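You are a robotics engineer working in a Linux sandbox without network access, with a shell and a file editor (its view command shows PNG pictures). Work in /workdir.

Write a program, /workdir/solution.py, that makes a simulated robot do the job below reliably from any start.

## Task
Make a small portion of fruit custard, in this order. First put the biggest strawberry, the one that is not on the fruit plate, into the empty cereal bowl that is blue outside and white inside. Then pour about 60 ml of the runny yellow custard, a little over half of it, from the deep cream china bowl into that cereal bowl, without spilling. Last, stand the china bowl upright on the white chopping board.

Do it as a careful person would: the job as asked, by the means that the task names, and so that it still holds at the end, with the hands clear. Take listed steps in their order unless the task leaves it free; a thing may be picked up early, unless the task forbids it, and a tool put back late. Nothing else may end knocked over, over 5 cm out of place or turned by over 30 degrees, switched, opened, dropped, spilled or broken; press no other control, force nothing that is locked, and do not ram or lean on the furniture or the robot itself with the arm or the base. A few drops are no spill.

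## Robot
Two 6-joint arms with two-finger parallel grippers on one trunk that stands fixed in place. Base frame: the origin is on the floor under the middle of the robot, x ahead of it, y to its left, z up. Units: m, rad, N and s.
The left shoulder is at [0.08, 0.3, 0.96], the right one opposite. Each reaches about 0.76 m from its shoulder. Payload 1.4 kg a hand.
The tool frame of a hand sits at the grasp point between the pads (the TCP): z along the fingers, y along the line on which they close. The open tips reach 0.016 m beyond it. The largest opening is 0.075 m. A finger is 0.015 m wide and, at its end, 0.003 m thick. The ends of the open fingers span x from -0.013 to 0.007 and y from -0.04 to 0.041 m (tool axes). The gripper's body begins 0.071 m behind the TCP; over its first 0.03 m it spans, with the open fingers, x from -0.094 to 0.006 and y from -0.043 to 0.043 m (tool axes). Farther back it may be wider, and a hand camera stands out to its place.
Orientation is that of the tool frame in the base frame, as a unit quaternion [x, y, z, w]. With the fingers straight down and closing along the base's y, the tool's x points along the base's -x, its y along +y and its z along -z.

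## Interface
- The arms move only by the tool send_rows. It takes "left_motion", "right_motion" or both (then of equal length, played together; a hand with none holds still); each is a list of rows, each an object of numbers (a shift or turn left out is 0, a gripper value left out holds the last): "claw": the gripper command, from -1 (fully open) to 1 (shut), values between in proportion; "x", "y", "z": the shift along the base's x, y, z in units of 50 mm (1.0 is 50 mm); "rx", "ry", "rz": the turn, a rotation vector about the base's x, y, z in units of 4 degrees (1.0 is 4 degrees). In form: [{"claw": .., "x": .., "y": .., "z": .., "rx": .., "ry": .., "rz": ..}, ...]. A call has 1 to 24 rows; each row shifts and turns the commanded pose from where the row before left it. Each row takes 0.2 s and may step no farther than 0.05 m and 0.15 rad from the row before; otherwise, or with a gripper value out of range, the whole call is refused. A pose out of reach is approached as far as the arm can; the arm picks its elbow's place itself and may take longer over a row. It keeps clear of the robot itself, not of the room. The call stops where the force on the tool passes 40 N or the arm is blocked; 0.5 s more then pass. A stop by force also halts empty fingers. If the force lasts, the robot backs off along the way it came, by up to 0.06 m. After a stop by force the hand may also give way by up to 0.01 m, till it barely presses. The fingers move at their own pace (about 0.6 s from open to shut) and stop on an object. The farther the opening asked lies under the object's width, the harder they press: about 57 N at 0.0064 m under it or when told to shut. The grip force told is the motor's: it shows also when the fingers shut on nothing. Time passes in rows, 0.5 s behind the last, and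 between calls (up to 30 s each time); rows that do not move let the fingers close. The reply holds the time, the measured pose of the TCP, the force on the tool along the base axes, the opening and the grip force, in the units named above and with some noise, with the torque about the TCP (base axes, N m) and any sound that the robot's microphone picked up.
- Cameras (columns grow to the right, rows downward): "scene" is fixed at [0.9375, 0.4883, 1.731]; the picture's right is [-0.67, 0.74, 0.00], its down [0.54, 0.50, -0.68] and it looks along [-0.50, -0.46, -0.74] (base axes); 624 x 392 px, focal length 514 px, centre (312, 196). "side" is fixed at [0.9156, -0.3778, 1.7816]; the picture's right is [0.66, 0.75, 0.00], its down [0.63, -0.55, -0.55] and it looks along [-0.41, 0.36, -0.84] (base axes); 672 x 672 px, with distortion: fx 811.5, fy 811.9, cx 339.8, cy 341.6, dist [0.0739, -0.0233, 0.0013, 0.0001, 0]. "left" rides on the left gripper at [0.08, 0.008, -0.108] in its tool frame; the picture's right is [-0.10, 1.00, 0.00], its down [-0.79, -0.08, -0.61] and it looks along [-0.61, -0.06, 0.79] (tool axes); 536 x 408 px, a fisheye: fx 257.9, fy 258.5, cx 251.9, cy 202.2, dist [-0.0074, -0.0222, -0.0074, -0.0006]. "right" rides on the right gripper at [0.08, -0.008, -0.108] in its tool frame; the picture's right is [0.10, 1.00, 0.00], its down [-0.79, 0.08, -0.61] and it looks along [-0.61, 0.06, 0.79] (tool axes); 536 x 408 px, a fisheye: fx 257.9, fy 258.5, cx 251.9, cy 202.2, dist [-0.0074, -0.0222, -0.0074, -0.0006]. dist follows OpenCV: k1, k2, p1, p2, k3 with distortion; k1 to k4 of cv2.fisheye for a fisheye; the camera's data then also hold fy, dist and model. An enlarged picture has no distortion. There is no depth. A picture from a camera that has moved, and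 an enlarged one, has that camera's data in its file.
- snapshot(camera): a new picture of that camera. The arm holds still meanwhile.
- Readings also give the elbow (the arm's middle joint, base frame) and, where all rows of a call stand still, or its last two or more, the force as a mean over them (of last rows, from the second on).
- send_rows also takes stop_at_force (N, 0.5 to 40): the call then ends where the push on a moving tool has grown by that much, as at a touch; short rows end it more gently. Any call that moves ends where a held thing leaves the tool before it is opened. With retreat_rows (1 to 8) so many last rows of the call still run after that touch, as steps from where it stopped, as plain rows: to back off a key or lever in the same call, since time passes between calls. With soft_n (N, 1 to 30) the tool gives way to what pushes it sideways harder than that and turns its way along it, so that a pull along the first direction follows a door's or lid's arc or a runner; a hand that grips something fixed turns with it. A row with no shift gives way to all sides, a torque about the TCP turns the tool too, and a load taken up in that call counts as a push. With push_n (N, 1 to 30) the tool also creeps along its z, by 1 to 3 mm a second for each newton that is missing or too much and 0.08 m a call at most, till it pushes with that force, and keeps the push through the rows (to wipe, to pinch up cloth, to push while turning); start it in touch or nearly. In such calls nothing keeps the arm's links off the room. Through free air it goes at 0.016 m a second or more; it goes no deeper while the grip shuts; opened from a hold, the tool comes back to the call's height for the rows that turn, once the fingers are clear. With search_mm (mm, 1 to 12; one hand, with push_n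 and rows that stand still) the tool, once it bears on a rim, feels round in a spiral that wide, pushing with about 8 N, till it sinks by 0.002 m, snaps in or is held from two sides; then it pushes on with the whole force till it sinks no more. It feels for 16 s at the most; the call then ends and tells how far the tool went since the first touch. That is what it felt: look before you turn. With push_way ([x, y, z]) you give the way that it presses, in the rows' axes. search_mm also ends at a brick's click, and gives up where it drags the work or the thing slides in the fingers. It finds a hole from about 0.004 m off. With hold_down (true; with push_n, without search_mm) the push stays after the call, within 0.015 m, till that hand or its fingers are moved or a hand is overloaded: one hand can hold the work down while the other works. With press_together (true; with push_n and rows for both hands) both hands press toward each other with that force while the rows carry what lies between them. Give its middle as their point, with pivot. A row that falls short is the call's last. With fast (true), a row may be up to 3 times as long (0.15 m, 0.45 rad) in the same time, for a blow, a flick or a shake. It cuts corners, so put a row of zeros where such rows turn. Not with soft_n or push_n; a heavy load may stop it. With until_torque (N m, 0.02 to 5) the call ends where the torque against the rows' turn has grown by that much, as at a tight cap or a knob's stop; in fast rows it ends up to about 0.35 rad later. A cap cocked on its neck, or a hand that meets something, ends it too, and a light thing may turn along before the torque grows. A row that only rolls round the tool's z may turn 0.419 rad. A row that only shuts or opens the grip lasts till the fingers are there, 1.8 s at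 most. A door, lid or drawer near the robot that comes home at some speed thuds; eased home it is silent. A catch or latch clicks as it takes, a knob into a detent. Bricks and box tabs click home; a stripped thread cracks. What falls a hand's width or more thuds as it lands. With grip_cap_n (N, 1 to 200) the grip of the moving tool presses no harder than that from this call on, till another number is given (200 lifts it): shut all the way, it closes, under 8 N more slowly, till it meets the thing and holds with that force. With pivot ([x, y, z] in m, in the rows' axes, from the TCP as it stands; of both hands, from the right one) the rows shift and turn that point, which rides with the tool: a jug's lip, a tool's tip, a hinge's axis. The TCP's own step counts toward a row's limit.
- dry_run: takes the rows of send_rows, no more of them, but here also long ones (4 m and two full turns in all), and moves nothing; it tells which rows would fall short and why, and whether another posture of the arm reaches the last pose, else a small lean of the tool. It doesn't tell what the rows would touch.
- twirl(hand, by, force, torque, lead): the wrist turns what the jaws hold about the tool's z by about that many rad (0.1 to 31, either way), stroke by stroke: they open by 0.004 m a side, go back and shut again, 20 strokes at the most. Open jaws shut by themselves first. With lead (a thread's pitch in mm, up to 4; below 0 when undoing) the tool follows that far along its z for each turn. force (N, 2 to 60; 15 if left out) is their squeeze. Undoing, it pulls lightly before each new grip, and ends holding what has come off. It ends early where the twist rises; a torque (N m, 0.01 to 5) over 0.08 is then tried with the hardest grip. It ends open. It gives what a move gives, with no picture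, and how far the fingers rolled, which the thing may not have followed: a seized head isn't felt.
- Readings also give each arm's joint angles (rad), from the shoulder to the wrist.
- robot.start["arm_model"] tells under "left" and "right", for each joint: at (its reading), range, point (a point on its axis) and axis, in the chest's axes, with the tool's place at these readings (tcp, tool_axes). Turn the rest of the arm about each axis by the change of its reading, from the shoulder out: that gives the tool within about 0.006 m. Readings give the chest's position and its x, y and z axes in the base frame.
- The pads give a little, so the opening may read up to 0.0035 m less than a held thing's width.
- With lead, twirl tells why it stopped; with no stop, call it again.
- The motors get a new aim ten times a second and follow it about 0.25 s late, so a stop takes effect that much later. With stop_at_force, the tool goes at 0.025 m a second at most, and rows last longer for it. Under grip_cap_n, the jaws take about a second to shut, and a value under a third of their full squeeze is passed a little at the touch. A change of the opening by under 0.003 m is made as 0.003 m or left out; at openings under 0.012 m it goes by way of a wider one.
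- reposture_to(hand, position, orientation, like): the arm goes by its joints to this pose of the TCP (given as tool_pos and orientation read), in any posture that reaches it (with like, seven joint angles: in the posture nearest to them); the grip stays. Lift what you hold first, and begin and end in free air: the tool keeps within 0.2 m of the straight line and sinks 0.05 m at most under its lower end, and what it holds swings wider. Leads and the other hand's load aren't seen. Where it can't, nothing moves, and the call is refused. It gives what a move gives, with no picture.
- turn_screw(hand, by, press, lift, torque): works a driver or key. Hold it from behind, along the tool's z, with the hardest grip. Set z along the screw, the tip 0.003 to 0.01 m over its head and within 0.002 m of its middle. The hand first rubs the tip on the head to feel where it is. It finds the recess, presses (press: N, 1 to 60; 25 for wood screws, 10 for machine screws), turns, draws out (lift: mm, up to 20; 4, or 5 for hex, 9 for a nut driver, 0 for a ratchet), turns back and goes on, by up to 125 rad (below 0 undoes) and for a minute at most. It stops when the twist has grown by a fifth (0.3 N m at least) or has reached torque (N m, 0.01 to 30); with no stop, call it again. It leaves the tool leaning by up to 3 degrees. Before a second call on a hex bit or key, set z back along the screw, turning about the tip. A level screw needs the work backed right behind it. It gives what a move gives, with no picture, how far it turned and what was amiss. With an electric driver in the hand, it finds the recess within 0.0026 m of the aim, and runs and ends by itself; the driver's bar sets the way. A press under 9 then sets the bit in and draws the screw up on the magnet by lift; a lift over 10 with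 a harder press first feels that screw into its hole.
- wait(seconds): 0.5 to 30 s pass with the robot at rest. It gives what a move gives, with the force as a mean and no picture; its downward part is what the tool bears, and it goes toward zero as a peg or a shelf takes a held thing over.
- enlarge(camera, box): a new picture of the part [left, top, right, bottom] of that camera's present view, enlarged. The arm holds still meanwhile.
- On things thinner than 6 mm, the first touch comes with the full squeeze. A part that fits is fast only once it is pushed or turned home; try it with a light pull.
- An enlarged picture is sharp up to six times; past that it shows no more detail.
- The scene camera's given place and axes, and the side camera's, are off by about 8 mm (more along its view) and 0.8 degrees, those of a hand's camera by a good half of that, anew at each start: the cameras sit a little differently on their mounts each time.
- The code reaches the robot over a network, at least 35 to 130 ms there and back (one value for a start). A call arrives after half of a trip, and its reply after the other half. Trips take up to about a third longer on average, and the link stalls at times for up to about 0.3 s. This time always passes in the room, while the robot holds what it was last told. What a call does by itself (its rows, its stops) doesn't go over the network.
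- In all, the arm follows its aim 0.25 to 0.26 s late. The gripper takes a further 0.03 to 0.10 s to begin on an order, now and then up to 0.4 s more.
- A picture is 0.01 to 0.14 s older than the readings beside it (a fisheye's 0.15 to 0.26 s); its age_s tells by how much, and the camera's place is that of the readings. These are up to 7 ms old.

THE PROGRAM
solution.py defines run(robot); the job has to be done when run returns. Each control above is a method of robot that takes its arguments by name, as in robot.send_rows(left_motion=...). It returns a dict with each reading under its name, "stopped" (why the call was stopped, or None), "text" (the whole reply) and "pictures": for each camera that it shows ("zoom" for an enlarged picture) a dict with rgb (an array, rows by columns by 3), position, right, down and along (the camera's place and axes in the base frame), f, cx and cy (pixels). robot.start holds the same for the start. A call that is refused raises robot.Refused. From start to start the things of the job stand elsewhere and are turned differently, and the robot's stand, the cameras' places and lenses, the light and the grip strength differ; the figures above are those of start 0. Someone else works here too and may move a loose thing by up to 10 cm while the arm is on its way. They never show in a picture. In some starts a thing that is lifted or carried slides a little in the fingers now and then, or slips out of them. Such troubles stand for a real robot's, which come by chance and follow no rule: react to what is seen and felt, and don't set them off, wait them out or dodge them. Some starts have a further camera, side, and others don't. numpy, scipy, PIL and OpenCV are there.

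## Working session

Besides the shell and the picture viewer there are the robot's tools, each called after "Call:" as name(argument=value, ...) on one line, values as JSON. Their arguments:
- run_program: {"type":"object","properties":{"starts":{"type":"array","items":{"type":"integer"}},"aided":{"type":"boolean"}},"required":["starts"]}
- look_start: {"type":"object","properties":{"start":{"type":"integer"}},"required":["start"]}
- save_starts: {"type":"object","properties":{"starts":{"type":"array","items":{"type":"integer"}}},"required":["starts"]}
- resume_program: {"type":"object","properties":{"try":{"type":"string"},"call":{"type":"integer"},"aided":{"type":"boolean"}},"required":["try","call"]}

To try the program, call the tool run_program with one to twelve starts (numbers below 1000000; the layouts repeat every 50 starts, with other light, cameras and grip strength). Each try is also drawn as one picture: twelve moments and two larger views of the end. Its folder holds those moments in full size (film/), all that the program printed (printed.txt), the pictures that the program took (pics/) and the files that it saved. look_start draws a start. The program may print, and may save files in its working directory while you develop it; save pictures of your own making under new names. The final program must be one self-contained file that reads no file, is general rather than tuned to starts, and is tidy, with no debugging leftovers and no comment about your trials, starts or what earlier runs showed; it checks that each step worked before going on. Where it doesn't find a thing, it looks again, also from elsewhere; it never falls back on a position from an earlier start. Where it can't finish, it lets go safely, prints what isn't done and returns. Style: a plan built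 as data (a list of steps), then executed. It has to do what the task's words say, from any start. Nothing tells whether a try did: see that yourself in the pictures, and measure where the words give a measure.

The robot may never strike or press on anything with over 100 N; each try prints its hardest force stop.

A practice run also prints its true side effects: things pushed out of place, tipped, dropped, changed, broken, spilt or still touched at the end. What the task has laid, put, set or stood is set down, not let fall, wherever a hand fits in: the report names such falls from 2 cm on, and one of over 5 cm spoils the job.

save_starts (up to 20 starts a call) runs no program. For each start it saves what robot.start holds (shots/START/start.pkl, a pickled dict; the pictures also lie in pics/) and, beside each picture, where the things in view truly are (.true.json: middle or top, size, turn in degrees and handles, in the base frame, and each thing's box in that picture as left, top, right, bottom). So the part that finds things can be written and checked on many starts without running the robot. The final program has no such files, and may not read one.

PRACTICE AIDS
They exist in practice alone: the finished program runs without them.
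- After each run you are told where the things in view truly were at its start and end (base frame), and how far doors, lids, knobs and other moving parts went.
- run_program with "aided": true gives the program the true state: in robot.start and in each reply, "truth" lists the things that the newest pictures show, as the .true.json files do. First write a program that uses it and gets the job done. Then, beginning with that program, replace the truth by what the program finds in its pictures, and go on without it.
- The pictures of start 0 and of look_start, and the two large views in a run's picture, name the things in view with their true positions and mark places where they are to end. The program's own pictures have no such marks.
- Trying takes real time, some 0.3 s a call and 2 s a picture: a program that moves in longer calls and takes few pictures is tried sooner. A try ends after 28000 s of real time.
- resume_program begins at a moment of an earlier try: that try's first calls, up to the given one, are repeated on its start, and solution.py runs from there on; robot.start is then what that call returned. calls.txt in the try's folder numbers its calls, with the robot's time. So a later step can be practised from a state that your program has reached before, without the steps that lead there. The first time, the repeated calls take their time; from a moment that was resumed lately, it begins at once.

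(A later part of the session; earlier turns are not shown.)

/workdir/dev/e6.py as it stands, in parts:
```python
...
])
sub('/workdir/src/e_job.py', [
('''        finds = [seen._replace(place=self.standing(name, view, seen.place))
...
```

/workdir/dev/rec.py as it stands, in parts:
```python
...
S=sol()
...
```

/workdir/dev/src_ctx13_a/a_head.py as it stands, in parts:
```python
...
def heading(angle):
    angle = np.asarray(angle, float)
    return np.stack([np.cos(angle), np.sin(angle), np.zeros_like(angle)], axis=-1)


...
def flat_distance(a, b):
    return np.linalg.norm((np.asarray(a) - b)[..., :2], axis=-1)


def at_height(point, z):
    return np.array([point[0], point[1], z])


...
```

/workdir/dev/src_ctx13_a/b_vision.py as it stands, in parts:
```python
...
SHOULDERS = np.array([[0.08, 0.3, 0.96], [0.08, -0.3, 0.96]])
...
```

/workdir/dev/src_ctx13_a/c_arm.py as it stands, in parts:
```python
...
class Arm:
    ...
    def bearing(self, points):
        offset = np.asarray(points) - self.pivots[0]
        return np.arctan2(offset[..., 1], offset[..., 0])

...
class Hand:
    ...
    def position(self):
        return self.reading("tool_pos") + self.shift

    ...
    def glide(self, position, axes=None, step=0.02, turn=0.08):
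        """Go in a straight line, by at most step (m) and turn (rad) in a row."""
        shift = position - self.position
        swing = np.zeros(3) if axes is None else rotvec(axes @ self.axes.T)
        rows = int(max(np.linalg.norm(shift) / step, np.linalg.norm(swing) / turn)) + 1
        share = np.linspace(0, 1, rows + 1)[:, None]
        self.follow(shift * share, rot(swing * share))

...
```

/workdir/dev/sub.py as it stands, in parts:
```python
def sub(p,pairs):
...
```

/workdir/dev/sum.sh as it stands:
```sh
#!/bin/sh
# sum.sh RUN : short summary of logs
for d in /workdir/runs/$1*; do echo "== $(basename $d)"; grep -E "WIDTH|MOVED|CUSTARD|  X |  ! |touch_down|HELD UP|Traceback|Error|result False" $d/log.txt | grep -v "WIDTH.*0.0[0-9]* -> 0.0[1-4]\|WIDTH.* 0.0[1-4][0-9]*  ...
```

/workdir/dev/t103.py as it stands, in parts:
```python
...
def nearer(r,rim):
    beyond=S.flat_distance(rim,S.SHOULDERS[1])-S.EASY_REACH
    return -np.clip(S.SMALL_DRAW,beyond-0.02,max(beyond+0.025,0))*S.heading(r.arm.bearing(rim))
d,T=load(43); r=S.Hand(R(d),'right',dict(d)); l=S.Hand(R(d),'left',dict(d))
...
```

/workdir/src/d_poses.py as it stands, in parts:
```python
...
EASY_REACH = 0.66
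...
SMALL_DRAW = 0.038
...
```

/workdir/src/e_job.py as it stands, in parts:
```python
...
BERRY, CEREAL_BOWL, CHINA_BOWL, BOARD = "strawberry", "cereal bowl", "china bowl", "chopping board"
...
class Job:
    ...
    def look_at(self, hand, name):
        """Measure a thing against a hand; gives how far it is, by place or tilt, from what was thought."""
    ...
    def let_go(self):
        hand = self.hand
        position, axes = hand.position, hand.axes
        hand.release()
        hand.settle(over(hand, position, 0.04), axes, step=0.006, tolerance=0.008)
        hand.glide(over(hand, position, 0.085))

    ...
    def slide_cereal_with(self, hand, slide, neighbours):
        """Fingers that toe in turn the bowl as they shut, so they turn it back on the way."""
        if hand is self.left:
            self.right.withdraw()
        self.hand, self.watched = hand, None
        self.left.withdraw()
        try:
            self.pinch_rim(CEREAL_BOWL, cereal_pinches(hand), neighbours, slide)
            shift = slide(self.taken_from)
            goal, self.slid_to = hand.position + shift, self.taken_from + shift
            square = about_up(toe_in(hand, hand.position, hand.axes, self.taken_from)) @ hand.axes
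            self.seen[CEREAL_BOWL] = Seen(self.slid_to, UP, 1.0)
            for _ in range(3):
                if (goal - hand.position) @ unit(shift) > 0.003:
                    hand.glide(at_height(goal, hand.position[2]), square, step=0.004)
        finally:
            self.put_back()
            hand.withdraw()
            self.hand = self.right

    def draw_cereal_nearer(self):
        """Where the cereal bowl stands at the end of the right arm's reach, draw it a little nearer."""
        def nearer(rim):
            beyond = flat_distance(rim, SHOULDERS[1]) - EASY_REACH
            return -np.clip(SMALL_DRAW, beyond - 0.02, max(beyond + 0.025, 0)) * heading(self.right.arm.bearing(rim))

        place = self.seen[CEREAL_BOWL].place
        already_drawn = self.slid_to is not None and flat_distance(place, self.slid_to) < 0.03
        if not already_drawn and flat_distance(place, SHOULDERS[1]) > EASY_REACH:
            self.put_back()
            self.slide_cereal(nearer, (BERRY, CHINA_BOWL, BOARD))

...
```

```bash
cd /workdir; python3 - <<'E'
import sys; sys.path.insert(0,'dev')
from sub import sub
sub('src/e_job.py',[
("""                    hand.glide(at_height(goal, hand.position[2]), square, step=0.004)
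        finally:""","""                    hand.glide(at_height(goal, hand.position[2]), square, step=0.004)
            self.let_go()
            self.look_at(hand, CEREAL_BOWL)
        finally:"""),
("""        \"\"\"Where the cereal bowl stands at the end of the right arm's reach, draw it a little nearer.\"\"\"
        def nearer(rim):
            beyond = flat_distance(rim, SHOULDERS[1]) - EASY_REACH
            return -np.clip(SMALL_DRAW, beyond - 0.02, max(beyond + 0.025, 0)) * heading(self.right.arm.bearing(rim))
""","""        \"\"\"Where the cereal bowl stands at the end of the right arm's reach, draw it nearer; if that will do, a little.\"\"\"
        def nearer(rim):
            beyond = flat_distance(rim, SHOULDERS[1]) - EASY_REACH
            length = np.clip(beyond + 0.025, 0, SMALL_DRAW) if beyond < SMALL_DRAW + 0.025 else beyond + 0.01
            return -length * heading(self.right.arm.bearing(rim))
"""),
])
sub('dev/t103.py',[("    return -np.clip(S.SMALL_DRAW,beyond-0.02,max(beyond+0.025,0))*S.heading(r.arm.bearing(rim))","    return -(np.clip(beyond+0.025,0,S.SMALL_DRAW) if beyond<S.SMALL_DRAW+0.025 else beyond+0.01)*S.heading(r.arm.bearing(rim))")])
E
sh dev/build.sh dev; awk 'length>120' src/[a-e]_*.py; cd dev; python3 t103.py
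```

```text
1751 solution.py
        """Where the cereal bowl stands at the end of the right arm's reach, draw it nearer; if that will do, a little."""
draw 0.660 right pitch 54 toe -0 depth 10 room 39 elbow [0.91 1.14] rel [-37. -59. -10.] 0.2s
draw 0.670 right pitch 57 toe 0 depth 10 room 29 elbow [0.92 1.23] rel [-33. -62. -10.] 0.2s
draw 0.680 right pitch 61 toe -0 depth 10 room 20 elbow [0.96 1.29] rel [-33. -62. -10.] 0.2s
draw 0.690 right pitch 64 toe -0 depth 4 room 21 elbow [0.95 1.28] rel [-33. -62.  -4.] 0.2s
draw 0.700 right pitch 64 toe -0 depth 4 room 21 elbow [0.87 1.23] rel [-37. -59.  -4.] 0.2s
draw 0.710 right pitch 64 toe -0 depth 4 room 21 elbow [0.74 1.14] rel [-37. -59.  -4.] 0.2s
draw 0.720 right pitch 64 toe -10 depth 4 room 21 elbow [0.72 1.06] rel [-45. -54.  -4.] 0.2s
draw 0.730 right pitch 64 toe -20 depth 4 room 21 elbow [0.71 1.25] rel [-55. -43.  -4.] 0.1s
   back right pitch 64 toe -0 depth 4 room 21 elbow [1.31 0.81] rel [-37. -59.  -4.] 0.2s
draw 0.740 right pitch 64 toe -28 depth 4 room 21 elbow [0.63 1.13] rel [-61. -35.  -4.] 0.1s
   back right pitch 64 toe -0 depth 4 room 21 elbow [1.31 0.65] rel [-37. -59.  -4.] 0.2s
draw 0.750 right pitch 68 toe -28 depth 4 room 11 elbow [0.65 1.25] rel [-58. -39.  -4.] 0.1s
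   back right pitch 66 toe 0 depth 4 room 16 elbow [1.36 0.56] rel [-37. -59.  -4.] 0.2s
draw 0.760 right pitch 69 toe -28 depth 4 room 7 elbow [0.55 1.28] rel [-58. -39.  -4.] 0.1s
   back right pitch 68 toe 0 depth 4 room 11 elbow [1.4  0.43] rel [-37. -59.  -4.] 0.1s
draw 0.770 no
   back no
draw 0.780 no
   back no
start 43 right pitch 66 toe -28 depth 4 room 16 elbow [0.66 1.23] rel [-58. -39.  -4.] 0.1s
start 43 left pitch 66 toe 28 depth 4 room 16 elbow [0.66 0.79] rel [-58.  39.  -4.] 0.1s
start 11 right pitch 64 toe -10 depth 4 room 21 elbow [0.76 1.09] rel [-45. -54.  -4.] 0.2s
start 11 left pitch 64 toe -0 depth 4 room 21 elbow [0.83 1.09] rel [-37.  59.  -4.] 0.2s
start 39 right pitch 64 toe 0 depth 4 room 21 elbow [0.9  1.25] rel [-37. -59.  -4.] 0.2s
start 39 left pitch 64 toe 20 depth 4 room 21 elbow [0.72 0.73] rel [-52.  47.  -4.] 0.2s
start 49 right pitch 64 toe -0 depth 4 room 21 elbow [0.78 1.17] rel [-24. -66.  -4.] 0.2s
start 49 left pitch 66 toe 0 depth 4 room 16 elbow [0.64 0.98] rel [-33.  62.  -4.] 0.1s
start 25 right pitch 64 toe 0 depth 4 room 21 elbow [0.96 1.29] rel [-33. -62.  -4.] 0.2s
start 25 left pitch 57 toe 0 depth 10 room 29 elbow [0.94 1.17] rel [-33.  62. -10.] 0.3s
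start 26 right pitch 64 toe -0 depth 4 room 21 elbow [0.89 1.23] rel [-58. -39.  -4.] 0.2s
start 26 left pitch 61 toe 0 depth 10 room 20 elbow [0.97 1.19] rel [-33.  62. -10.] 0.2s
start 2 right pitch 61 toe 0 depth 10 room 20 elbow [0.92 1.26] rel [-33. -62. -10.] 0.2s
start 2 left pitch 64 toe 10 depth 4 room 21 elbow [0.82 1.05] rel [-37.  59.  -4.] 0.1s
start 15 right pitch 61 toe -0 depth 10 room 20 elbow [0.99 1.31] rel [-33. -62. -10.] 0.2s
start 15 left pitch 54 toe 0 depth 10 room 39 elbow [0.93 1.16] rel [-28.  64. -10.] 0.2s
```

```bash
cd /workdir; python3 - <<'E'
import sys; sys.path.insert(0,'dev')
from sub import sub
sub('src/e_job.py',[
("""        \"\"\"Where the cereal bowl stands at the end of the right arm's reach, draw it nearer; if that will do, a little.\"\"\"
""","""        \"\"\"Draw a cereal bowl nearer that stands at the end of the right arm's reach; only a little, if that will do.\"\"\"
""")])
E
sh dev/build.sh dev; awk 'length>120' src/[a-e]_*.py
```

```text
1751 solution.py
```

Call:
run_program(starts=[43,28743,370043,9143,11,39,23902,671326], aided=true)

```text
start 43: the program ran to its end; ended at 363 s after 308 calls; force stops 0; side effects: none; picture: runs/085_start43/film.png
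truly, at the start (base frame, m): big strawberry middle [0.521, -0.129, 0.918], turned -122.0 degrees; cereal bowl middle [0.761, 0.0, 0.934], turned 106.0 degrees; deep china bowl middle [0.623, -0.262, 0.926], turned 21.0 degrees; chopping board top [0.6, 0.281, 0.912], turned 93.0 degrees; chopping board middle [0.6, 0.281, 0.906], turned 93.0 degrees; top counter drawer middle [0.732, -0.25, 0.771], slid to 0.0 (shut 0.0, open 0.475); spoon middle [0.782, -0.315, 0.909], turned 85.0 degrees; baking cupboard door middle [0.534, 0.363, 0.506], turned to 0.0 degrees (shut 0.0, open 108.0); kitchen scale tare button middle [0.808, 0.289, 0.919], slid to -0.0 (shut 0.0, open 0.002); second counter drawer middle [0.732, -0.25, 0.629], slid to 0.0 (shut 0.0, open 0.475)
truly, at the end (base frame, m): big strawberry middle [0.758, -0.024, 0.927], turned -148.0 degrees; cereal bowl middle [0.736, -0.014, 0.934], turned 110.0 degrees; deep china bowl middle [0.619, 0.216, 0.938], turned 77.0 degrees; chopping board top [0.6, 0.281, 0.912], turned 93.0 degrees; chopping board middle [0.6, 0.281, 0.906], turned 93.0 degrees; spoon middle [0.782, -0.315, 0.909], turned 85.0 degrees
truly, parts that move: top counter drawer slides from 0 (shut) to 475 (open) mm: 0 at the start, 0 to 0 on the way, 0 at the end; baking cupboard door turns from 0 (shut) to 108 (open) degrees: 0 at the start, 0 to 0 on the way, 0 at the end; kitchen scale tare button slides from 0 (shut) to 2 (open) mm: -0 at the start, -0 to -0 on the way, -0 at the end; second counter drawer slides from 0 (shut) to 475 (open) mm: 0 at the start, 0 to 0 on the way, 0 at the end
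Done, with about 59 ml of custard poured.

start 28743: the program ran to its end; ended at 350 s after 295 calls; force stops 0; side effects: none; picture: runs/085_start28743/film.png
truly, at the start (base frame, m): big strawberry middle [0.521, -0.129, 0.918], turned -122.0 degrees; cereal bowl middle [0.761, 0.0, 0.934], turned 106.0 degrees; deep china bowl middle [0.623, -0.262, 0.926], turned 21.0 degrees; chopping board top [0.6, 0.281, 0.912], turned 93.0 degrees; chopping board middle [0.6, 0.281, 0.906], turned 93.0 degrees; top counter drawer middle [0.732, -0.25, 0.771], slid to 0.0 (shut 0.0, open 0.475); spoon middle [0.782, -0.315, 0.909], turned 85.0 degrees; baking cupboard door middle [0.534, 0.363, 0.506], turned to 0.0 degrees (shut 0.0, open 108.0); kitchen scale tare button middle [0.808, 0.289, 0.919], slid to -0.0 (shut 0.0, open 0.002); second counter drawer middle [0.732, -0.25, 0.629], slid to 0.0 (shut 0.0, open 0.475)
truly, at the end (base frame, m): big strawberry middle [0.758, -0.01, 0.926], turned -143.0 degrees; cereal bowl middle [0.74, -0.006, 0.934], turned 113.0 degrees; deep china bowl middle [0.558, 0.178, 0.938], turned 65.0 degrees; chopping board top [0.6, 0.281, 0.912], turned 93.0 degrees; chopping board middle [0.6, 0.281, 0.906], turned 93.0 degrees; spoon middle [0.782, -0.315, 0.909], turned 85.0 degrees
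truly, parts that move: top counter drawer slides from 0 (shut) to 475 (open) mm: 0 at the start, 0 to 0 on the way, 0 at the end; baking cupboard door turns from 0 (shut) to 108 (open) degrees: 0 at the start, 0 to 0 on the way, 0 at the end; kitchen scale tare button slides from 0 (shut) to 2 (open) mm: -0 at the start, -0 to -0 on the way, -0 at the end; second counter drawer slides from 0 (shut) to 475 (open) mm: 0 at the start, 0 to 0 on the way, 0 at the end
Done, with about 58 ml of custard poured.

start 370043: the program ran to its end; ended at 329 s after 259 calls; force stops 0; side effects: none; picture: runs/085_start370043/film.png
truly, at the start (base frame, m): big strawberry middle [0.521, -0.129, 0.918], turned -122.0 degrees; cereal bowl middle [0.761, 0.0, 0.934], turned 106.0 degrees; deep china bowl middle [0.623, -0.262, 0.926], turned 21.0 degrees; chopping board top [0.6, 0.281, 0.912], turned 93.0 degrees; chopping board middle [0.6, 0.281, 0.906], turned 93.0 degrees; top counter drawer middle [0.732, -0.25, 0.771], slid to 0.0 (shut 0.0, open 0.475); spoon middle [0.782, -0.315, 0.909], turned 85.0 degrees; kitchen scale tare button middle [0.808, 0.289, 0.919], slid to -0.0 (shut 0.0, open 0.002); baking cupboard door middle [0.534, 0.363, 0.506], turned to 0.0 degrees (shut 0.0, open 108.0); second counter drawer middle [0.732, -0.25, 0.629], slid to 0.0 (shut 0.0, open 0.475)
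truly, at the end (base frame, m): big strawberry middle [0.764, -0.002, 0.926], turned -131.0 degrees; cereal bowl middle [0.745, -0.009, 0.934], turned 118.0 degrees; deep china bowl middle [0.566, 0.184, 0.938], turned 61.0 degrees; chopping board top [0.6, 0.281, 0.912], turned 93.0 degrees; chopping board middle [0.6, 0.281, 0.906], turned 93.0 degrees; spoon middle [0.782, -0.315, 0.909], turned 85.0 degrees
truly, parts that move: top counter drawer slides from 0 (shut) to 475 (open) mm: 0 at the start, 0 to 0 on the way, 0 at the end; kitchen scale tare button slides from 0 (shut) to 2 (open) mm: -0 at the start, -0 to -0 on the way, -0 at the end; baking cupboard door turns from 0 (shut) to 108 (open) degrees: 0 at the start, 0 to 0 on the way, 0 at the end; second counter drawer slides from 0 (shut) to 475 (open) mm: 0 at the start, 0 to 0 on the way, 0 at the end
Done, with about 63 ml of custard poured.

start 9143: the program ran to its end; ended at 346 s after 285 calls; force stops 0; side effects: none; picture: runs/085_start9143/film.png
truly, at the start (base frame, m): big strawberry middle [0.521, -0.129, 0.918], turned -122.0 degrees; cereal bowl middle [0.761, 0.0, 0.934], turned 106.0 degrees; deep china bowl middle [0.623, -0.262, 0.926], turned 21.0 degrees; chopping board top [0.6, 0.281, 0.912], turned 93.0 degrees; chopping board middle [0.6, 0.281, 0.906], turned 93.0 degrees; top counter drawer middle [0.732, -0.25, 0.771], slid to 0.0 (shut 0.0, open 0.475); spoon middle [0.782, -0.315, 0.909], turned 85.0 degrees; baking cupboard door middle [0.534, 0.363, 0.506], turned to 0.0 degrees (shut 0.0, open 108.0); kitchen scale tare button middle [0.808, 0.289, 0.919], slid to -0.0 (shut 0.0, open 0.002); second counter drawer middle [0.732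, -0.25, 0.629], slid to 0.0 (shut 0.0, open 0.475)
truly, at the end (base frame, m): big strawberry middle [0.75, 0.011, 0.926], turned -78.0 degrees; cereal bowl middle [0.738, -0.007, 0.934], turned 114.0 degrees; deep china bowl middle [0.552, 0.176, 0.938], turned 60.0 degrees; chopping board top [0.6, 0.281, 0.912], turned 93.0 degrees; chopping board middle [0.6, 0.281, 0.906], turned 93.0 degrees; spoon middle [0.782, -0.315, 0.909], turned 85.0 degrees
truly, parts that move: top counter drawer slides from 0 (shut) to 475 (open) mm: 0 at the start, 0 to 0 on the way, 0 at the end; baking cupboard door turns from 0 (shut) to 108 (open) degrees: 0 at the start, 0 to 0 on the way, 0 at the end; kitchen scale tare button slides from 0 (shut) to 2 (open) mm: -0 at the start, -0 to -0 on the way, -0 at the end; second counter drawer slides from 0 (shut) to 475 (open) mm: 0 at the start, 0 to 0 on the way, 0 at the end
Done, with about 61 ml of custard poured.

start 11: the program ran to its end; ended at 231 s after 193 calls; force stops 0; side effects: none; picture: runs/085_start11/film.png
truly, at the start (base frame, m): big strawberry middle [0.463, 0.007, 0.918], turned -122.0 degrees; cereal bowl middle [0.724, 0.017, 0.934], turned 79.0 degrees; deep china bowl middle [0.613, -0.214, 0.926], turned -54.0 degrees; chopping board top [0.583, 0.285, 0.912], turned 99.0 degrees; chopping board middle [0.583, 0.285, 0.906], turned 99.0 degrees; top counter drawer middle [0.682, -0.2, 0.771], slid to 0.0 (shut 0.0, open 0.475); spoon middle [0.732, -0.265, 0.909], turned 85.0 degrees; kitchen scale tare button middle [0.758, 0.339, 0.919], slid to -0.0 (shut 0.0, open 0.002); second counter drawer middle [0.682, -0.2, 0.629], slid to 0.0 (shut 0.0, open 0.475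); baking cupboard door middle [0.484, 0.413, 0.506], turned to 0.0 degrees (shut 0.0, open 108.0)
truly, at the end (base frame, m): big strawberry middle [0.711, -0.009, 0.926], turned -168.0 degrees; cereal bowl middle [0.696, -0.002, 0.934], turned 82.0 degrees; deep china bowl middle [0.553, 0.187, 0.938], turned -32.0 degrees; chopping board top [0.583, 0.285, 0.912], turned 99.0 degrees; chopping board middle [0.583, 0.285, 0.906], turned 99.0 degrees; spoon middle [0.732, -0.265, 0.909], turned 85.0 degrees; kitchen scale tare button middle [0.758, 0.339, 0.919], slid to -0.0 (shut 0.0, open 0.002); top counter drawer middle [0.682, -0.2, 0.771], slid to 0.0 (shut 0.0, open 0.475)
truly, parts that move: top counter drawer slides from 0 (shut) to 475 (open) mm: 0 at the start, 0 to 0 on the way, 0 at the end; kitchen scale tare button slides from 0 (shut) to 2 (open) mm: -0 at the start, -0 to -0 on the way, -0 at the end; second counter drawer slides from 0 (shut) to 475 (open) mm: 0 at the start, 0 to 0 on the way, 0 at the end; baking cupboard door turns from 0 (shut) to 108 (open) degrees: 0 at the start, 0 to 0 on the way, 0 at the end
Done, with about 57 ml of custard poured.

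start 39: the program ran to its end; ended at 246 s after 200 calls; force stops 0; side effects: none; picture: runs/085_start39/film.png
truly, at the start (base frame, m): big strawberry middle [0.5, -0.154, 0.918], turned 3.0 degrees; cereal bowl middle [0.726, -0.038, 0.934], turned 85.0 degrees; deep china bowl middle [0.508, -0.289, 0.926], turned 7.0 degrees; chopping board top [0.568, 0.238, 0.912], turned -95.0 degrees; chopping board middle [0.568, 0.238, 0.906], turned -95.0 degrees; kitchen scale tare button middle [0.758, 0.289, 0.919], slid to -0.0 (shut 0.0, open 0.002); baking cupboard door middle [0.484, 0.363, 0.506], turned to 0.0 degrees (shut 0.0, open 108.0); top counter drawer middle [0.682, -0.25, 0.771], slid to 0.0 (shut 0.0, open 0.475); spoon middle [0.732, -0.315, 0.909], turned 85.0 degrees; kitchen scale middle [0.84, 0.35, 0.909], turned -86.0 degrees
truly, at the end (base frame, m): big strawberry middle [0.718, -0.037, 0.928], turned 25.0 degrees; cereal bowl middle [0.695, -0.047, 0.934], turned 83.0 degrees; deep china bowl middle [0.549, 0.172, 0.938], turned 51.0 degrees; chopping board top [0.568, 0.238, 0.912], turned -95.0 degrees; chopping board middle [0.568, 0.238, 0.906], turned -95.0 degrees; kitchen scale tare button middle [0.758, 0.289, 0.919], slid to -0.0 (shut 0.0, open 0.002)
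truly, parts that move: kitchen scale tare button slides from 0 (shut) to 2 (open) mm: -0 at the start, -0 to -0 on the way, -0 at the end; baking cupboard door turns from 0 (shut) to 108 (open) degrees: 0 at the start, 0 to 0 on the way, 0 at the end; top counter drawer slides from 0 (shut) to 475 (open) mm: 0 at the start, 0 to 0 on the way, 0 at the end; second counter drawer slides from 0 (shut) to 475 (open) mm: 0 at the start, 0 to 0 on the way, 0 at the end
Done, with about 61 ml of custard poured.

start 23902: the program ran to its end; ended at 279 s after 237 calls; force stops 2, the hardest at 40 N; side effects: none; picture: runs/085_start23902/film.png
truly, at the start (base frame, m): big strawberry middle [0.556, -0.012, 0.918], turned 117.0 degrees; cereal bowl middle [0.707, -0.028, 0.934], turned -98.0 degrees; deep china bowl middle [0.557, -0.237, 0.926], turned -50.0 degrees; chopping board top [0.615, 0.234, 0.912], turned -81.0 degrees; chopping board middle [0.615, 0.234, 0.906], turned -81.0 degrees; top counter drawer middle [0.732, -0.25, 0.771], slid to 0.0 (shut 0.0, open 0.475); spoon middle [0.782, -0.315, 0.909], turned 85.0 degrees; baking cupboard door middle [0.534, 0.363, 0.506], turned to 0.0 degrees (shut 0.0, open 108.0); second counter drawer middle [0.732, -0.25, 0.629], slid to 0.0 (shut 0.0, open 0.475)
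truly, at the end (base frame, m): big strawberry middle [0.684, -0.03, 0.926], turned 129.0 degrees; cereal bowl middle [0.677, -0.042, 0.934], turned -97.0 degrees; deep china bowl middle [0.601, 0.138, 0.938], turned -15.0 degrees; chopping board top [0.615, 0.234, 0.912], turned -81.0 degrees; chopping board middle [0.615, 0.234, 0.906], turned -81.0 degrees; spoon middle [0.782, -0.315, 0.909], turned 85.0 degrees; top counter drawer middle [0.732, -0.25, 0.771], slid to 0.0 (shut 0.0, open 0.475)
truly, parts that move: top counter drawer slides from 0 (shut) to 475 (open) mm: 0 at the start, 0 to 0 on the way, 0 at the end; baking cupboard door turns from 0 (shut) to 108 (open) degrees: 0 at the start, 0 to 0 on the way, 0 at the end; second counter drawer slides from 0 (shut) to 475 (open) mm: 0 at the start, 0 to 0 on the way, 0 at the end; kitchen scale tare button slides from 0 (shut) to 2 (open) mm: -0 at the start, -0 to -0 on the way, -0 at the end
Trouble while trying to put the strawberry into the cereal bowl: the right arm was stopped: stopped in row 2 (right hand): the force on the tool passed its limit at 40 N (the readings are from after the stop); the commanded pose is now the measured one.
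Trouble while trying to put the strawberry into the cereal bowl: the right arm was stopped: stopped in row 1 (right hand): the force on the tool passed its limit at 40 N (the readings are from after the stop); the commanded pose is now the measured one.
Done, with about 61 ml of custard poured.

start 671326: the program ran to its end; ended at 352 s after 289 calls; force stops 0; side effects: spilled 24 ml or g; something was spilt; picture: runs/085_start671326/film.png
truly, at the start (base frame, m): big strawberry middle [0.563, -0.026, 0.918], turned -87.0 degrees; cereal bowl middle [0.692, 0.005, 0.934], turned -90.0 degrees; deep china bowl middle [0.553, -0.18, 0.926], turned 116.0 degrees; chopping board top [0.619, 0.285, 0.912], turned -91.0 degrees; chopping board middle [0.619, 0.285, 0.906], turned -91.0 degrees; top counter drawer middle [0.732, -0.15, 0.771], slid to 0.0 (shut 0.0, open 0.475); spoon middle [0.782, -0.215, 0.909], turned 85.0 degrees; kitchen scale tare button middle [0.808, 0.389, 0.919], slid to -0.0 (shut 0.0, open 0.002); baking cupboard door middle [0.534, 0.463, 0.506], turned to 0.0 degrees (shut 0.0, open 108.0); second counter drawer middle [0.732, -0.15, 0.629], slid to 0.0 (shut 0.0, open 0.475)
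truly, at the end (base frame, m): big strawberry middle [0.684, 0.004, 0.927], turned -66.0 degrees; cereal bowl middle [0.663, -0.007, 0.934], turned -90.0 degrees; deep china bowl middle [0.573, 0.185, 0.938], turned 134.0 degrees; chopping board top [0.619, 0.285, 0.912], turned -91.0 degrees; chopping board middle [0.619, 0.285, 0.906], turned -91.0 degrees
truly, parts that move: top counter drawer slides from 0 (shut) to 475 (open) mm: 0 at the start, 0 to 0 on the way, 0 at the end; kitchen scale tare button slides from 0 (shut) to 2 (open) mm: -0 at the start, -0 to -0 on the way, -0 at the end; baking cupboard door turns from 0 (shut) to 108 (open) degrees: 0 at the start, 0 to 0 on the way, 0 at the end; second counter drawer slides from 0 (shut) to 475 (open) mm: 0 at the start, 0 to 0 on the way, 0 at the end
Trouble while trying to pour 60 ml of custard into the cereal bowl: the right arm was stopped: stopped in row 4 (right hand): the held thing left the tool; the commanded pose is now the measured one.
Done, with about 57 ml of custard poured.
```

```bash
cd /workdir; sh dev/sum.sh 085 170
```

```text
== 085_start11
 23.4 MOVED cereal bowl [0.0 -4.0 1.0] call 19 send_rows hand [0.7079, 0.0839, 0.9706]
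 26.0 MOVED cereal bowl [-19.0 -9.0 1.0] call 20 send_rows hand [0.6844, 0.0732, 0.971]
 27.4 MOVED cereal bowl [-10.0 -5.0 -1.0] call 21 send_rows hand [0.6757, 0.0677, 0.9712]
 59.1 MOVED big straw [-4.0 5.0 0.0] call 47 send_rows hand [0.4534, 0.0029, 0.9157]
 76.0 MOVED big straw [4.0 -10.0 -24.0] call 62 send_rows hand [0.7035, -0.0023, 0.9469]
 112.1 MOVED china [-2.0 -4.0 1.0] call 90 send_rows hand [0.6055, -0.2638, 0.9333]
 134.2 gauge CUSTARD 109.6 POURED 0.0
 163.3 gauge CUSTARD 62.3 POURED 47.2
 178.4 WIDTH call 148 wait 0.0065 -> 0.0062 [0.6843, -0.1121, 1.0617]
 192.3 gauge CUSTARD 52.6 POURED 56.9
 213.2 touch_down z-h 19 13 1 1 0 0 TRUE china [552.0 187.0 938.0] tilt 2
== 085_start23902
 33.1 WIDTH call 29 send_rows 0.0086 -> 0.0044 [0.6727, -0.1051, 0.983]
 33.1 MOVED cereal bowl [-25.0 -11.0 -1.0] call 29 send_rows hand [0.6727, -0.1051, 0.983]
 34.3 MOVED cereal bowl [-7.0 -4.0 0.0] call 30 send_rows hand [0.667, -0.1083, 0.9828]
 84.5 MOVED big straw [4.0 2.0 3.0] call 69 send_rows hand [0.6973, -0.0258, 0.9364]
 84.5 ! call 69 stopped in row 2 (right hand): the force on the tool passed its limit at 40 N (the readings are from after the stop); the commanded pose is now the measur
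 86.5 X come_down Trouble('the right arm was stopped: stopped in row 2 (right hand): the force on the tool passed its limit at 40 N (the readings are from after the stop)
 103.5 ! call 85 stopped in row 1 (right hand): the force on the tool passed its limit at 40 N (the readings are from after the stop); the commanded pose is now the measu
 105.5 X come_down Trouble('the right arm was stopped: stopped in row 1 (right hand): the force on the tool passed its limit at 40 N (the readings are from after the stop
 120.4 MOVED big straw [-19.0 4.0 -19.0] call 100 send_rows hand [0.6971, -0.0253, 0.9683]
 156.4 MOVED china [-3.0 -3.0 1.0] call 130 send_rows hand [0.5374, -0.2838, 0.9533]
 159.1 MOVED china [-5.0 0.0 0.0] call 132 send_rows hand [0.5331, -0.2844, 0.9545]
 179.8 gauge CUSTARD 108.7 POURED 0.0
 210.8 gauge CUSTARD 57.0 POURED 51.8
 243.2 gauge CUSTARD 47.4 POURED 61.4
 263.3 touch_down z-h 21 16 -0 -1 -1 -1 TRUE china [601.0 138.0 938.0] tilt 1
== 085_start28743
 25.3 MOVED cereal bowl [-20.0 -15.0 6.0] call 20 send_rows hand [0.7342, 0.0566, 0.9531]
 30.6 MOVED cereal bowl [-43.0 -12.0 0.0] call 21 send_rows hand [0.6541, 0.0297, 0.954]
 31.6 MOVED cereal bowl [-7.0 -2.0 0.0] call 22 send_rows hand [0.6461, 0.0261, 0.9556]
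 32.8 MOVED cereal bowl [-3.0 -3.0 0.0] call 23 send_rows hand [0.6419, 0.022, 0.9565]
 34.7 MOVED cereal bowl [8.0 5.0 -6.0] call 25 send_rows hand [0.6379, 0.0118, 0.9546]
 72.2 MOVED big straw [1.0 -4.0 0.0] call 58 send_rows hand [0.518, -0.127, 0.9332]
 90.5 MOVED big straw [5.0 2.0 -9.0] call 74 send_rows hand [0.7037, -0.0135, 0.9782]
 128.8 MOVED big straw [-22.0 -8.0 1.0] call 102 send_rows hand [0.6543, -0.1023, 0.9744]
 128.8 MOVED cereal bowl [-23.0 -8.0 1.0] call 102 send_rows hand [0.6543, -0.1023, 0.9744]
 130.0 MOVED big straw [-6.0 -2.0 0.0] call 103 send_rows hand [0.6491, -0.1049, 0.9742]
 130.0 MOVED cereal bowl [-5.0 -2.0 0.0] call 103 send_rows hand [0.6491, -0.1049, 0.9742]
 183.8 gauge CUSTARD 107.8 POURED 0.0
 198.2 WIDTH call 163 send_rows 0.0075 -> 0.0072 [0.669, -0.1261, 1.0832]
 214.5 gauge CUSTARD 59.6 POURED 48.2
 245.7 gauge CUSTARD 54.6 POURED 53.2
 280.5 gauge CUSTARD 50.3 POURED 57.6
 299.4 touch_down z-h 18 2 1 -0 0 TRUE china [558.0 179.0 938.0] tilt 1
 333.5 MOVED big straw [1.0 -11.0 2.0] call 282 send_rows hand [0.6511, -0.1006, 0.9824]
 333.5 MOVED cereal bowl [3.0 3.0 2.0] call 282 send_rows hand [0.6511, -0.1006, 0.9824]
 338.1 MOVED big straw [71.0 26.0 -1.0] call 283 send_rows hand [0.7233, -0.0727, 0.9841]
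 338.1 MOVED cereal bowl [70.0 27.0 -1.0] call 283 send_rows hand [0.7233, -0.0727, 0.9841]
== 085_start370043
 24.0 MOVED cereal bowl [-20.0 -11.0 8.0] call 19 send_rows hand [0.7376, 0.0608, 0.9534]
 29.4 WIDTH call 20 send_rows 0.0043 -> 0.004 [0.6578, 0.0335, 0.953]
 29.4 MOVED cereal bowl [-40.0 -14.0 0.0] call 20 send_rows hand [0.6578, 0.0335, 0.953]
 30.6 MOVED cereal bowl [-7.0 -1.0 0.0] call 21 send_rows hand [0.6495, 0.0306, 0.9539]
 31.8 MOVED cereal bowl [-9.0 -9.0 -1.0] call 22 send_rows hand [0.6425, 0.0227, 0.9555]
 32.7 MOVED cereal bowl [11.0 4.0 -7.0] call 23 send_rows hand [0.6415, 0.0185, 0.9555]
 77.5 MOVED big straw [10.0 2.0 -10.0] call 55 send_rows hand [0.7023, -0.0151, 0.9642]
 116.1 MOVED big straw [0.0 5.0 3.0] call 83 send_rows hand [0.6755, -0.0929, 0.9743]
 116.1 MOVED cereal bowl [1.0 3.0 3.0] call 83 send_rows hand [0.6755, -0.0929, 0.9743]
 118.2 WIDTH call 84 send_rows 0.0086 -> 0.005 [0.6555, -0.0992, 0.9766]
 118.2 MOVED big straw [-21.0 -12.0 -2.0] call 84 send_rows hand [0.6555, -0.0992, 0.9766]
 118.2 MOVED cereal bowl [-21.0 -7.0 -1.0] call 84 send_rows hand [0.6555, -0.0992, 0.9766]
 119.5 MOVED big straw [-8.0 -4.0 -1.0] call 85 send_rows hand [0.65, -0.1031, 0.9778]
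 119.5 MOVED cereal bowl [-8.0 -4.0 -1.0] call 85 send_rows hand [0.65, -0.1031, 0.9778]
 169.9 gauge CUSTARD 104.8 POURED 0.0
 180.7 WIDTH call 138 send_rows 0.0069 -> 0.0066 [0.6706, -0.1234, 1.0786]
 194.4 gauge CUSTARD 74.7 POURED 30.1
 228.5 gauge CUSTARD 51.5 POURED 53.4
 262.3 gauge CUSTARD 41.6 POURED 63.2
 281.3 touch_down z-h 15 0 -1 -1 -1 TRUE china [566.0 184.0 938.0] tilt 1
 317.8 MOVED big straw [79.0 28.0 0.0] call 249 send_rows hand [0.7249, -0.0735, 0.9859]
 317.8 MOVED cereal bowl [79.0 28.0 0.0] call 249 send_rows hand [0.7249, -0.0735, 0.9859]
== 085_start39
 24.1 MOVED cereal bowl [3.0 3.0 1.0] call 19 send_rows hand [0.7137, -0.1063, 0.9705]
 26.7 MOVED cereal bowl [-27.0 -10.0 0.0] call 20 send_rows hand [0.6852, -0.1169, 0.9701]
 27.7 MOVED cereal bowl [-7.0 -2.0 0.0] call 21 send_rows hand [0.6796, -0.1193, 0.9708]
 79.8 MOVED big straw [2.0 -1.0 -19.0] call 62 send_rows hand [0.707, -0.0396, 0.9547]
 119.0 MOVED china [-5.0 0.0 -1.0] call 93 send_rows hand [0.4801, -0.3322, 0.942]
 120.5 MOVED china [0.0 -2.0 4.0] call 94 send_rows hand [0.481, -0.3326, 0.9465]
 137.7 gauge CUSTARD 108.2 POURED 0.0
 170.1 gauge CUSTARD 61.7 POURED 46.5
 202.2 gauge CUSTARD 47.0 POURED 61.2
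 228.6 touch_down z-h 20 16 13 8 2 -1 -1 -1 -1 TRUE china [548.0 172.0 938.0] tilt 2
== 085_start43
 27.3 MOVED cereal bowl [-17.0 -11.0 8.0] call 23 send_rows hand [0.7336, 0.06, 0.954]
 32.7 MOVED cereal bowl [-51.0 -14.0 -1.0] call 24 send_rows hand [0.6467, 0.0296, 0.9565]
 33.7 MOVED cereal bowl [-6.0 -2.0 0.0] call 25 send_rows hand [0.639, 0.0267, 0.9576]
 35.7 MOVED cereal bowl [10.0 2.0 -7.0] call 27 send_rows hand [0.6369, 0.0179, 0.9604]
 82.1 MOVED big straw [5.0 -17.0 -19.0] call 66 send_rows hand [0.7029, -0.0145, 0.9725]
 123.7 MOVED cereal bowl [-19.0 -8.0 1.0] call 98 send_rows hand [0.6495, -0.1016, 0.9729]
 124.9 MOVED cereal bowl [-7.0 -4.0 -1.0] call 99 send_rows hand [0.6419, -0.1044, 0.973]
 125.9 MOVED big straw [2.0 5.0 -3.0] call 100 send_rows hand [0.6376, -0.107, 0.9671]
 125.9 MOVED cereal bowl [0.0 3.0 -3.0] call 100 send_rows hand [0.6376, -0.107, 0.9671]
 154.4 MOVED china [0.0 -1.0 4.0] call 127 send_rows hand [0.5933, -0.307, 0.9592]
 178.2 gauge CUSTARD 107.5 POURED 0.0
 210.8 gauge CUSTARD 52.3 POURED 55.2
 223.2 WIDTH call 185 send_rows 0.007 -> 0.006 [0.6768, -0.1229, 1.0741]
 243.2 gauge CUSTARD 48.5 POURED 59.1
 263.9 touch_down z-h 18 16 4 1 0 0 0 TRUE china [550.0 167.0 938.0] tilt 2
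 280.4 WIDTH call 236 send_rows 0.0359 -> 0.0 [0.3619, 0.3011, 1.0347]
 304.1 WIDTH call 258 send_rows 0.0074 -> 0.0058 [0.5539, 0.2124, 1.0084]
 307.1 WIDTH call 261 send_rows 0.0058 -> 0.0054 [0.5804, 0.2575, 1.0182]
 316.9 touch_down z-h 19 15 9 8 8 8 TRUE china [613.0 215.0 941.0] tilt 10
 350.2 MOVED big straw [65.0 22.0 0.0] call 296 send_rows hand [0.7159, -0.0772, 0.9843]
 350.2 MOVED cereal bowl [66.0 23.0 0.0] call 296 send_rows hand [0.7159, -0.0772, 0.9843]
== 085_start671326
 22.1 MOVED cereal bowl [2.0 5.0 1.0] call 17 send_rows hand [0.6665, -0.0571, 0.9593]
 24.6 MOVED cereal bowl [-28.0 -16.0 1.0] call 18 send_rows hand [0.6371, -0.0714, 0.958]
 80.1 MOVED big straw [-1.0 3.0 -13.0] call 57 send_rows hand [0.6798, -0.0043, 0.939]
 116.9 MOVED china [-6.0 -2.0 -1.0] call 83 send_rows hand [0.5404, -0.2276, 0.932]
 125.0 WIDTH call 90 send_rows 0.0076 -> 0.0 [0.5895, -0.1959, 1.0513]
 125.0 ! call 90 stopped in row 4 (right hand): the held thing left the tool; the commanded pose is now the measured one ['stopped in row 4 (right hand): the held thing l
 127.1 X settle Trouble('the right arm was stopped: stopped in row 4 (right hand): the held thing left the tool; the commanded pose is now the measured one')
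 127.1 X aim Trouble('the right arm was stopped: stopped in row 4 (right hand): the held thing left the tool; the commanded pose is now the measured one')
 163.8 gauge CUSTARD 84.9 POURED 0.0
 177.2 WIDTH call 138 send_rows 0.007 -> 0.0066 [0.6703, -0.1003, 1.0567]
 182.4 WIDTH call 141 send_rows 0.0064 -> 0.0056 [0.6728, -0.115, 1.046]
 194.7 gauge CUSTARD 45.4 POURED 39.4
 229.2 gauge CUSTARD 38.7 POURED 46.1
 264.5 gauge CUSTARD 28.4 POURED 56.5
 282.8 touch_down z-h 19 13 9 4 -2 -3 -4 -3 TRUE china [596.0 -156.0 926.0] tilt 2
 337.5 touch_down z-h 18 17 11 5 5 5 5 TRUE china [572.0 183.0 940.0] tilt 5
== 085_start9143
 25.6 MOVED cereal bowl [-21.0 -14.0 6.0] call 20 send_rows hand [0.7339, 0.0573, 0.9526]
 31.0 MOVED cereal bowl [-45.0 -13.0 0.0] call 21 send_rows hand [0.6517, 0.0298, 0.9531]
 32.0 MOVED cereal bowl [-9.0 -2.0 0.0] call 22 send_rows hand [0.6423, 0.0265, 0.9541]
 34.3 MOVED cereal bowl [7.0 3.0 -6.0] call 24 send_rows hand [0.6372, 0.0153, 0.9558]
 81.4 MOVED big straw [8.0 -3.0 -10.0] call 61 send_rows hand [0.6972, -0.0147, 0.9646]
 121.0 MOVED big straw [-10.0 12.0 1.0] call 91 send_rows hand [0.6692, -0.0923, 0.9734]
 123.0 MOVED cereal bowl [-14.0 -7.0 1.0] call 92 send_rows hand [0.6526, -0.0985, 0.9725]
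 124.2 MOVED cereal bowl [-7.0 -4.0 -1.0] call 93 send_rows hand [0.6456, -0.1032, 0.9729]
 178.4 gauge CUSTARD 107.4 POURED 0.0
 191.0 WIDTH call 152 send_rows 0.0072 -> 0.0063 [0.6725, -0.122, 1.0791]
 208.2 gauge CUSTARD 57.4 POURED 50.0
 240.2 gauge CUSTARD 52.4 POURED 55.1
 275.8 gauge CUSTARD 46.9 POURED 60.6
 287.0 WIDTH call 238 send_rows 0.0063 -> 0.0057 [0.5221, 0.1095, 1.0509]
 297.6 touch_down z-h 17 2 2 1 8 TRUE china [550.0 176.0 945.0] tilt 3
 329.2 MOVED big straw [-4.0 5.0 1.0] call 272 send_rows hand [0.6468, -0.1004, 0.9812]
 333.8 MOVED big straw [71.0 27.0 0.0] call 273 send_rows hand [0.7188, -0.0727, 0.9822]
 333.8 MOVED cereal bowl [71.0 27.0 1.0] call 273 send_rows hand [0.7188, -0.0727, 0.9822]
```

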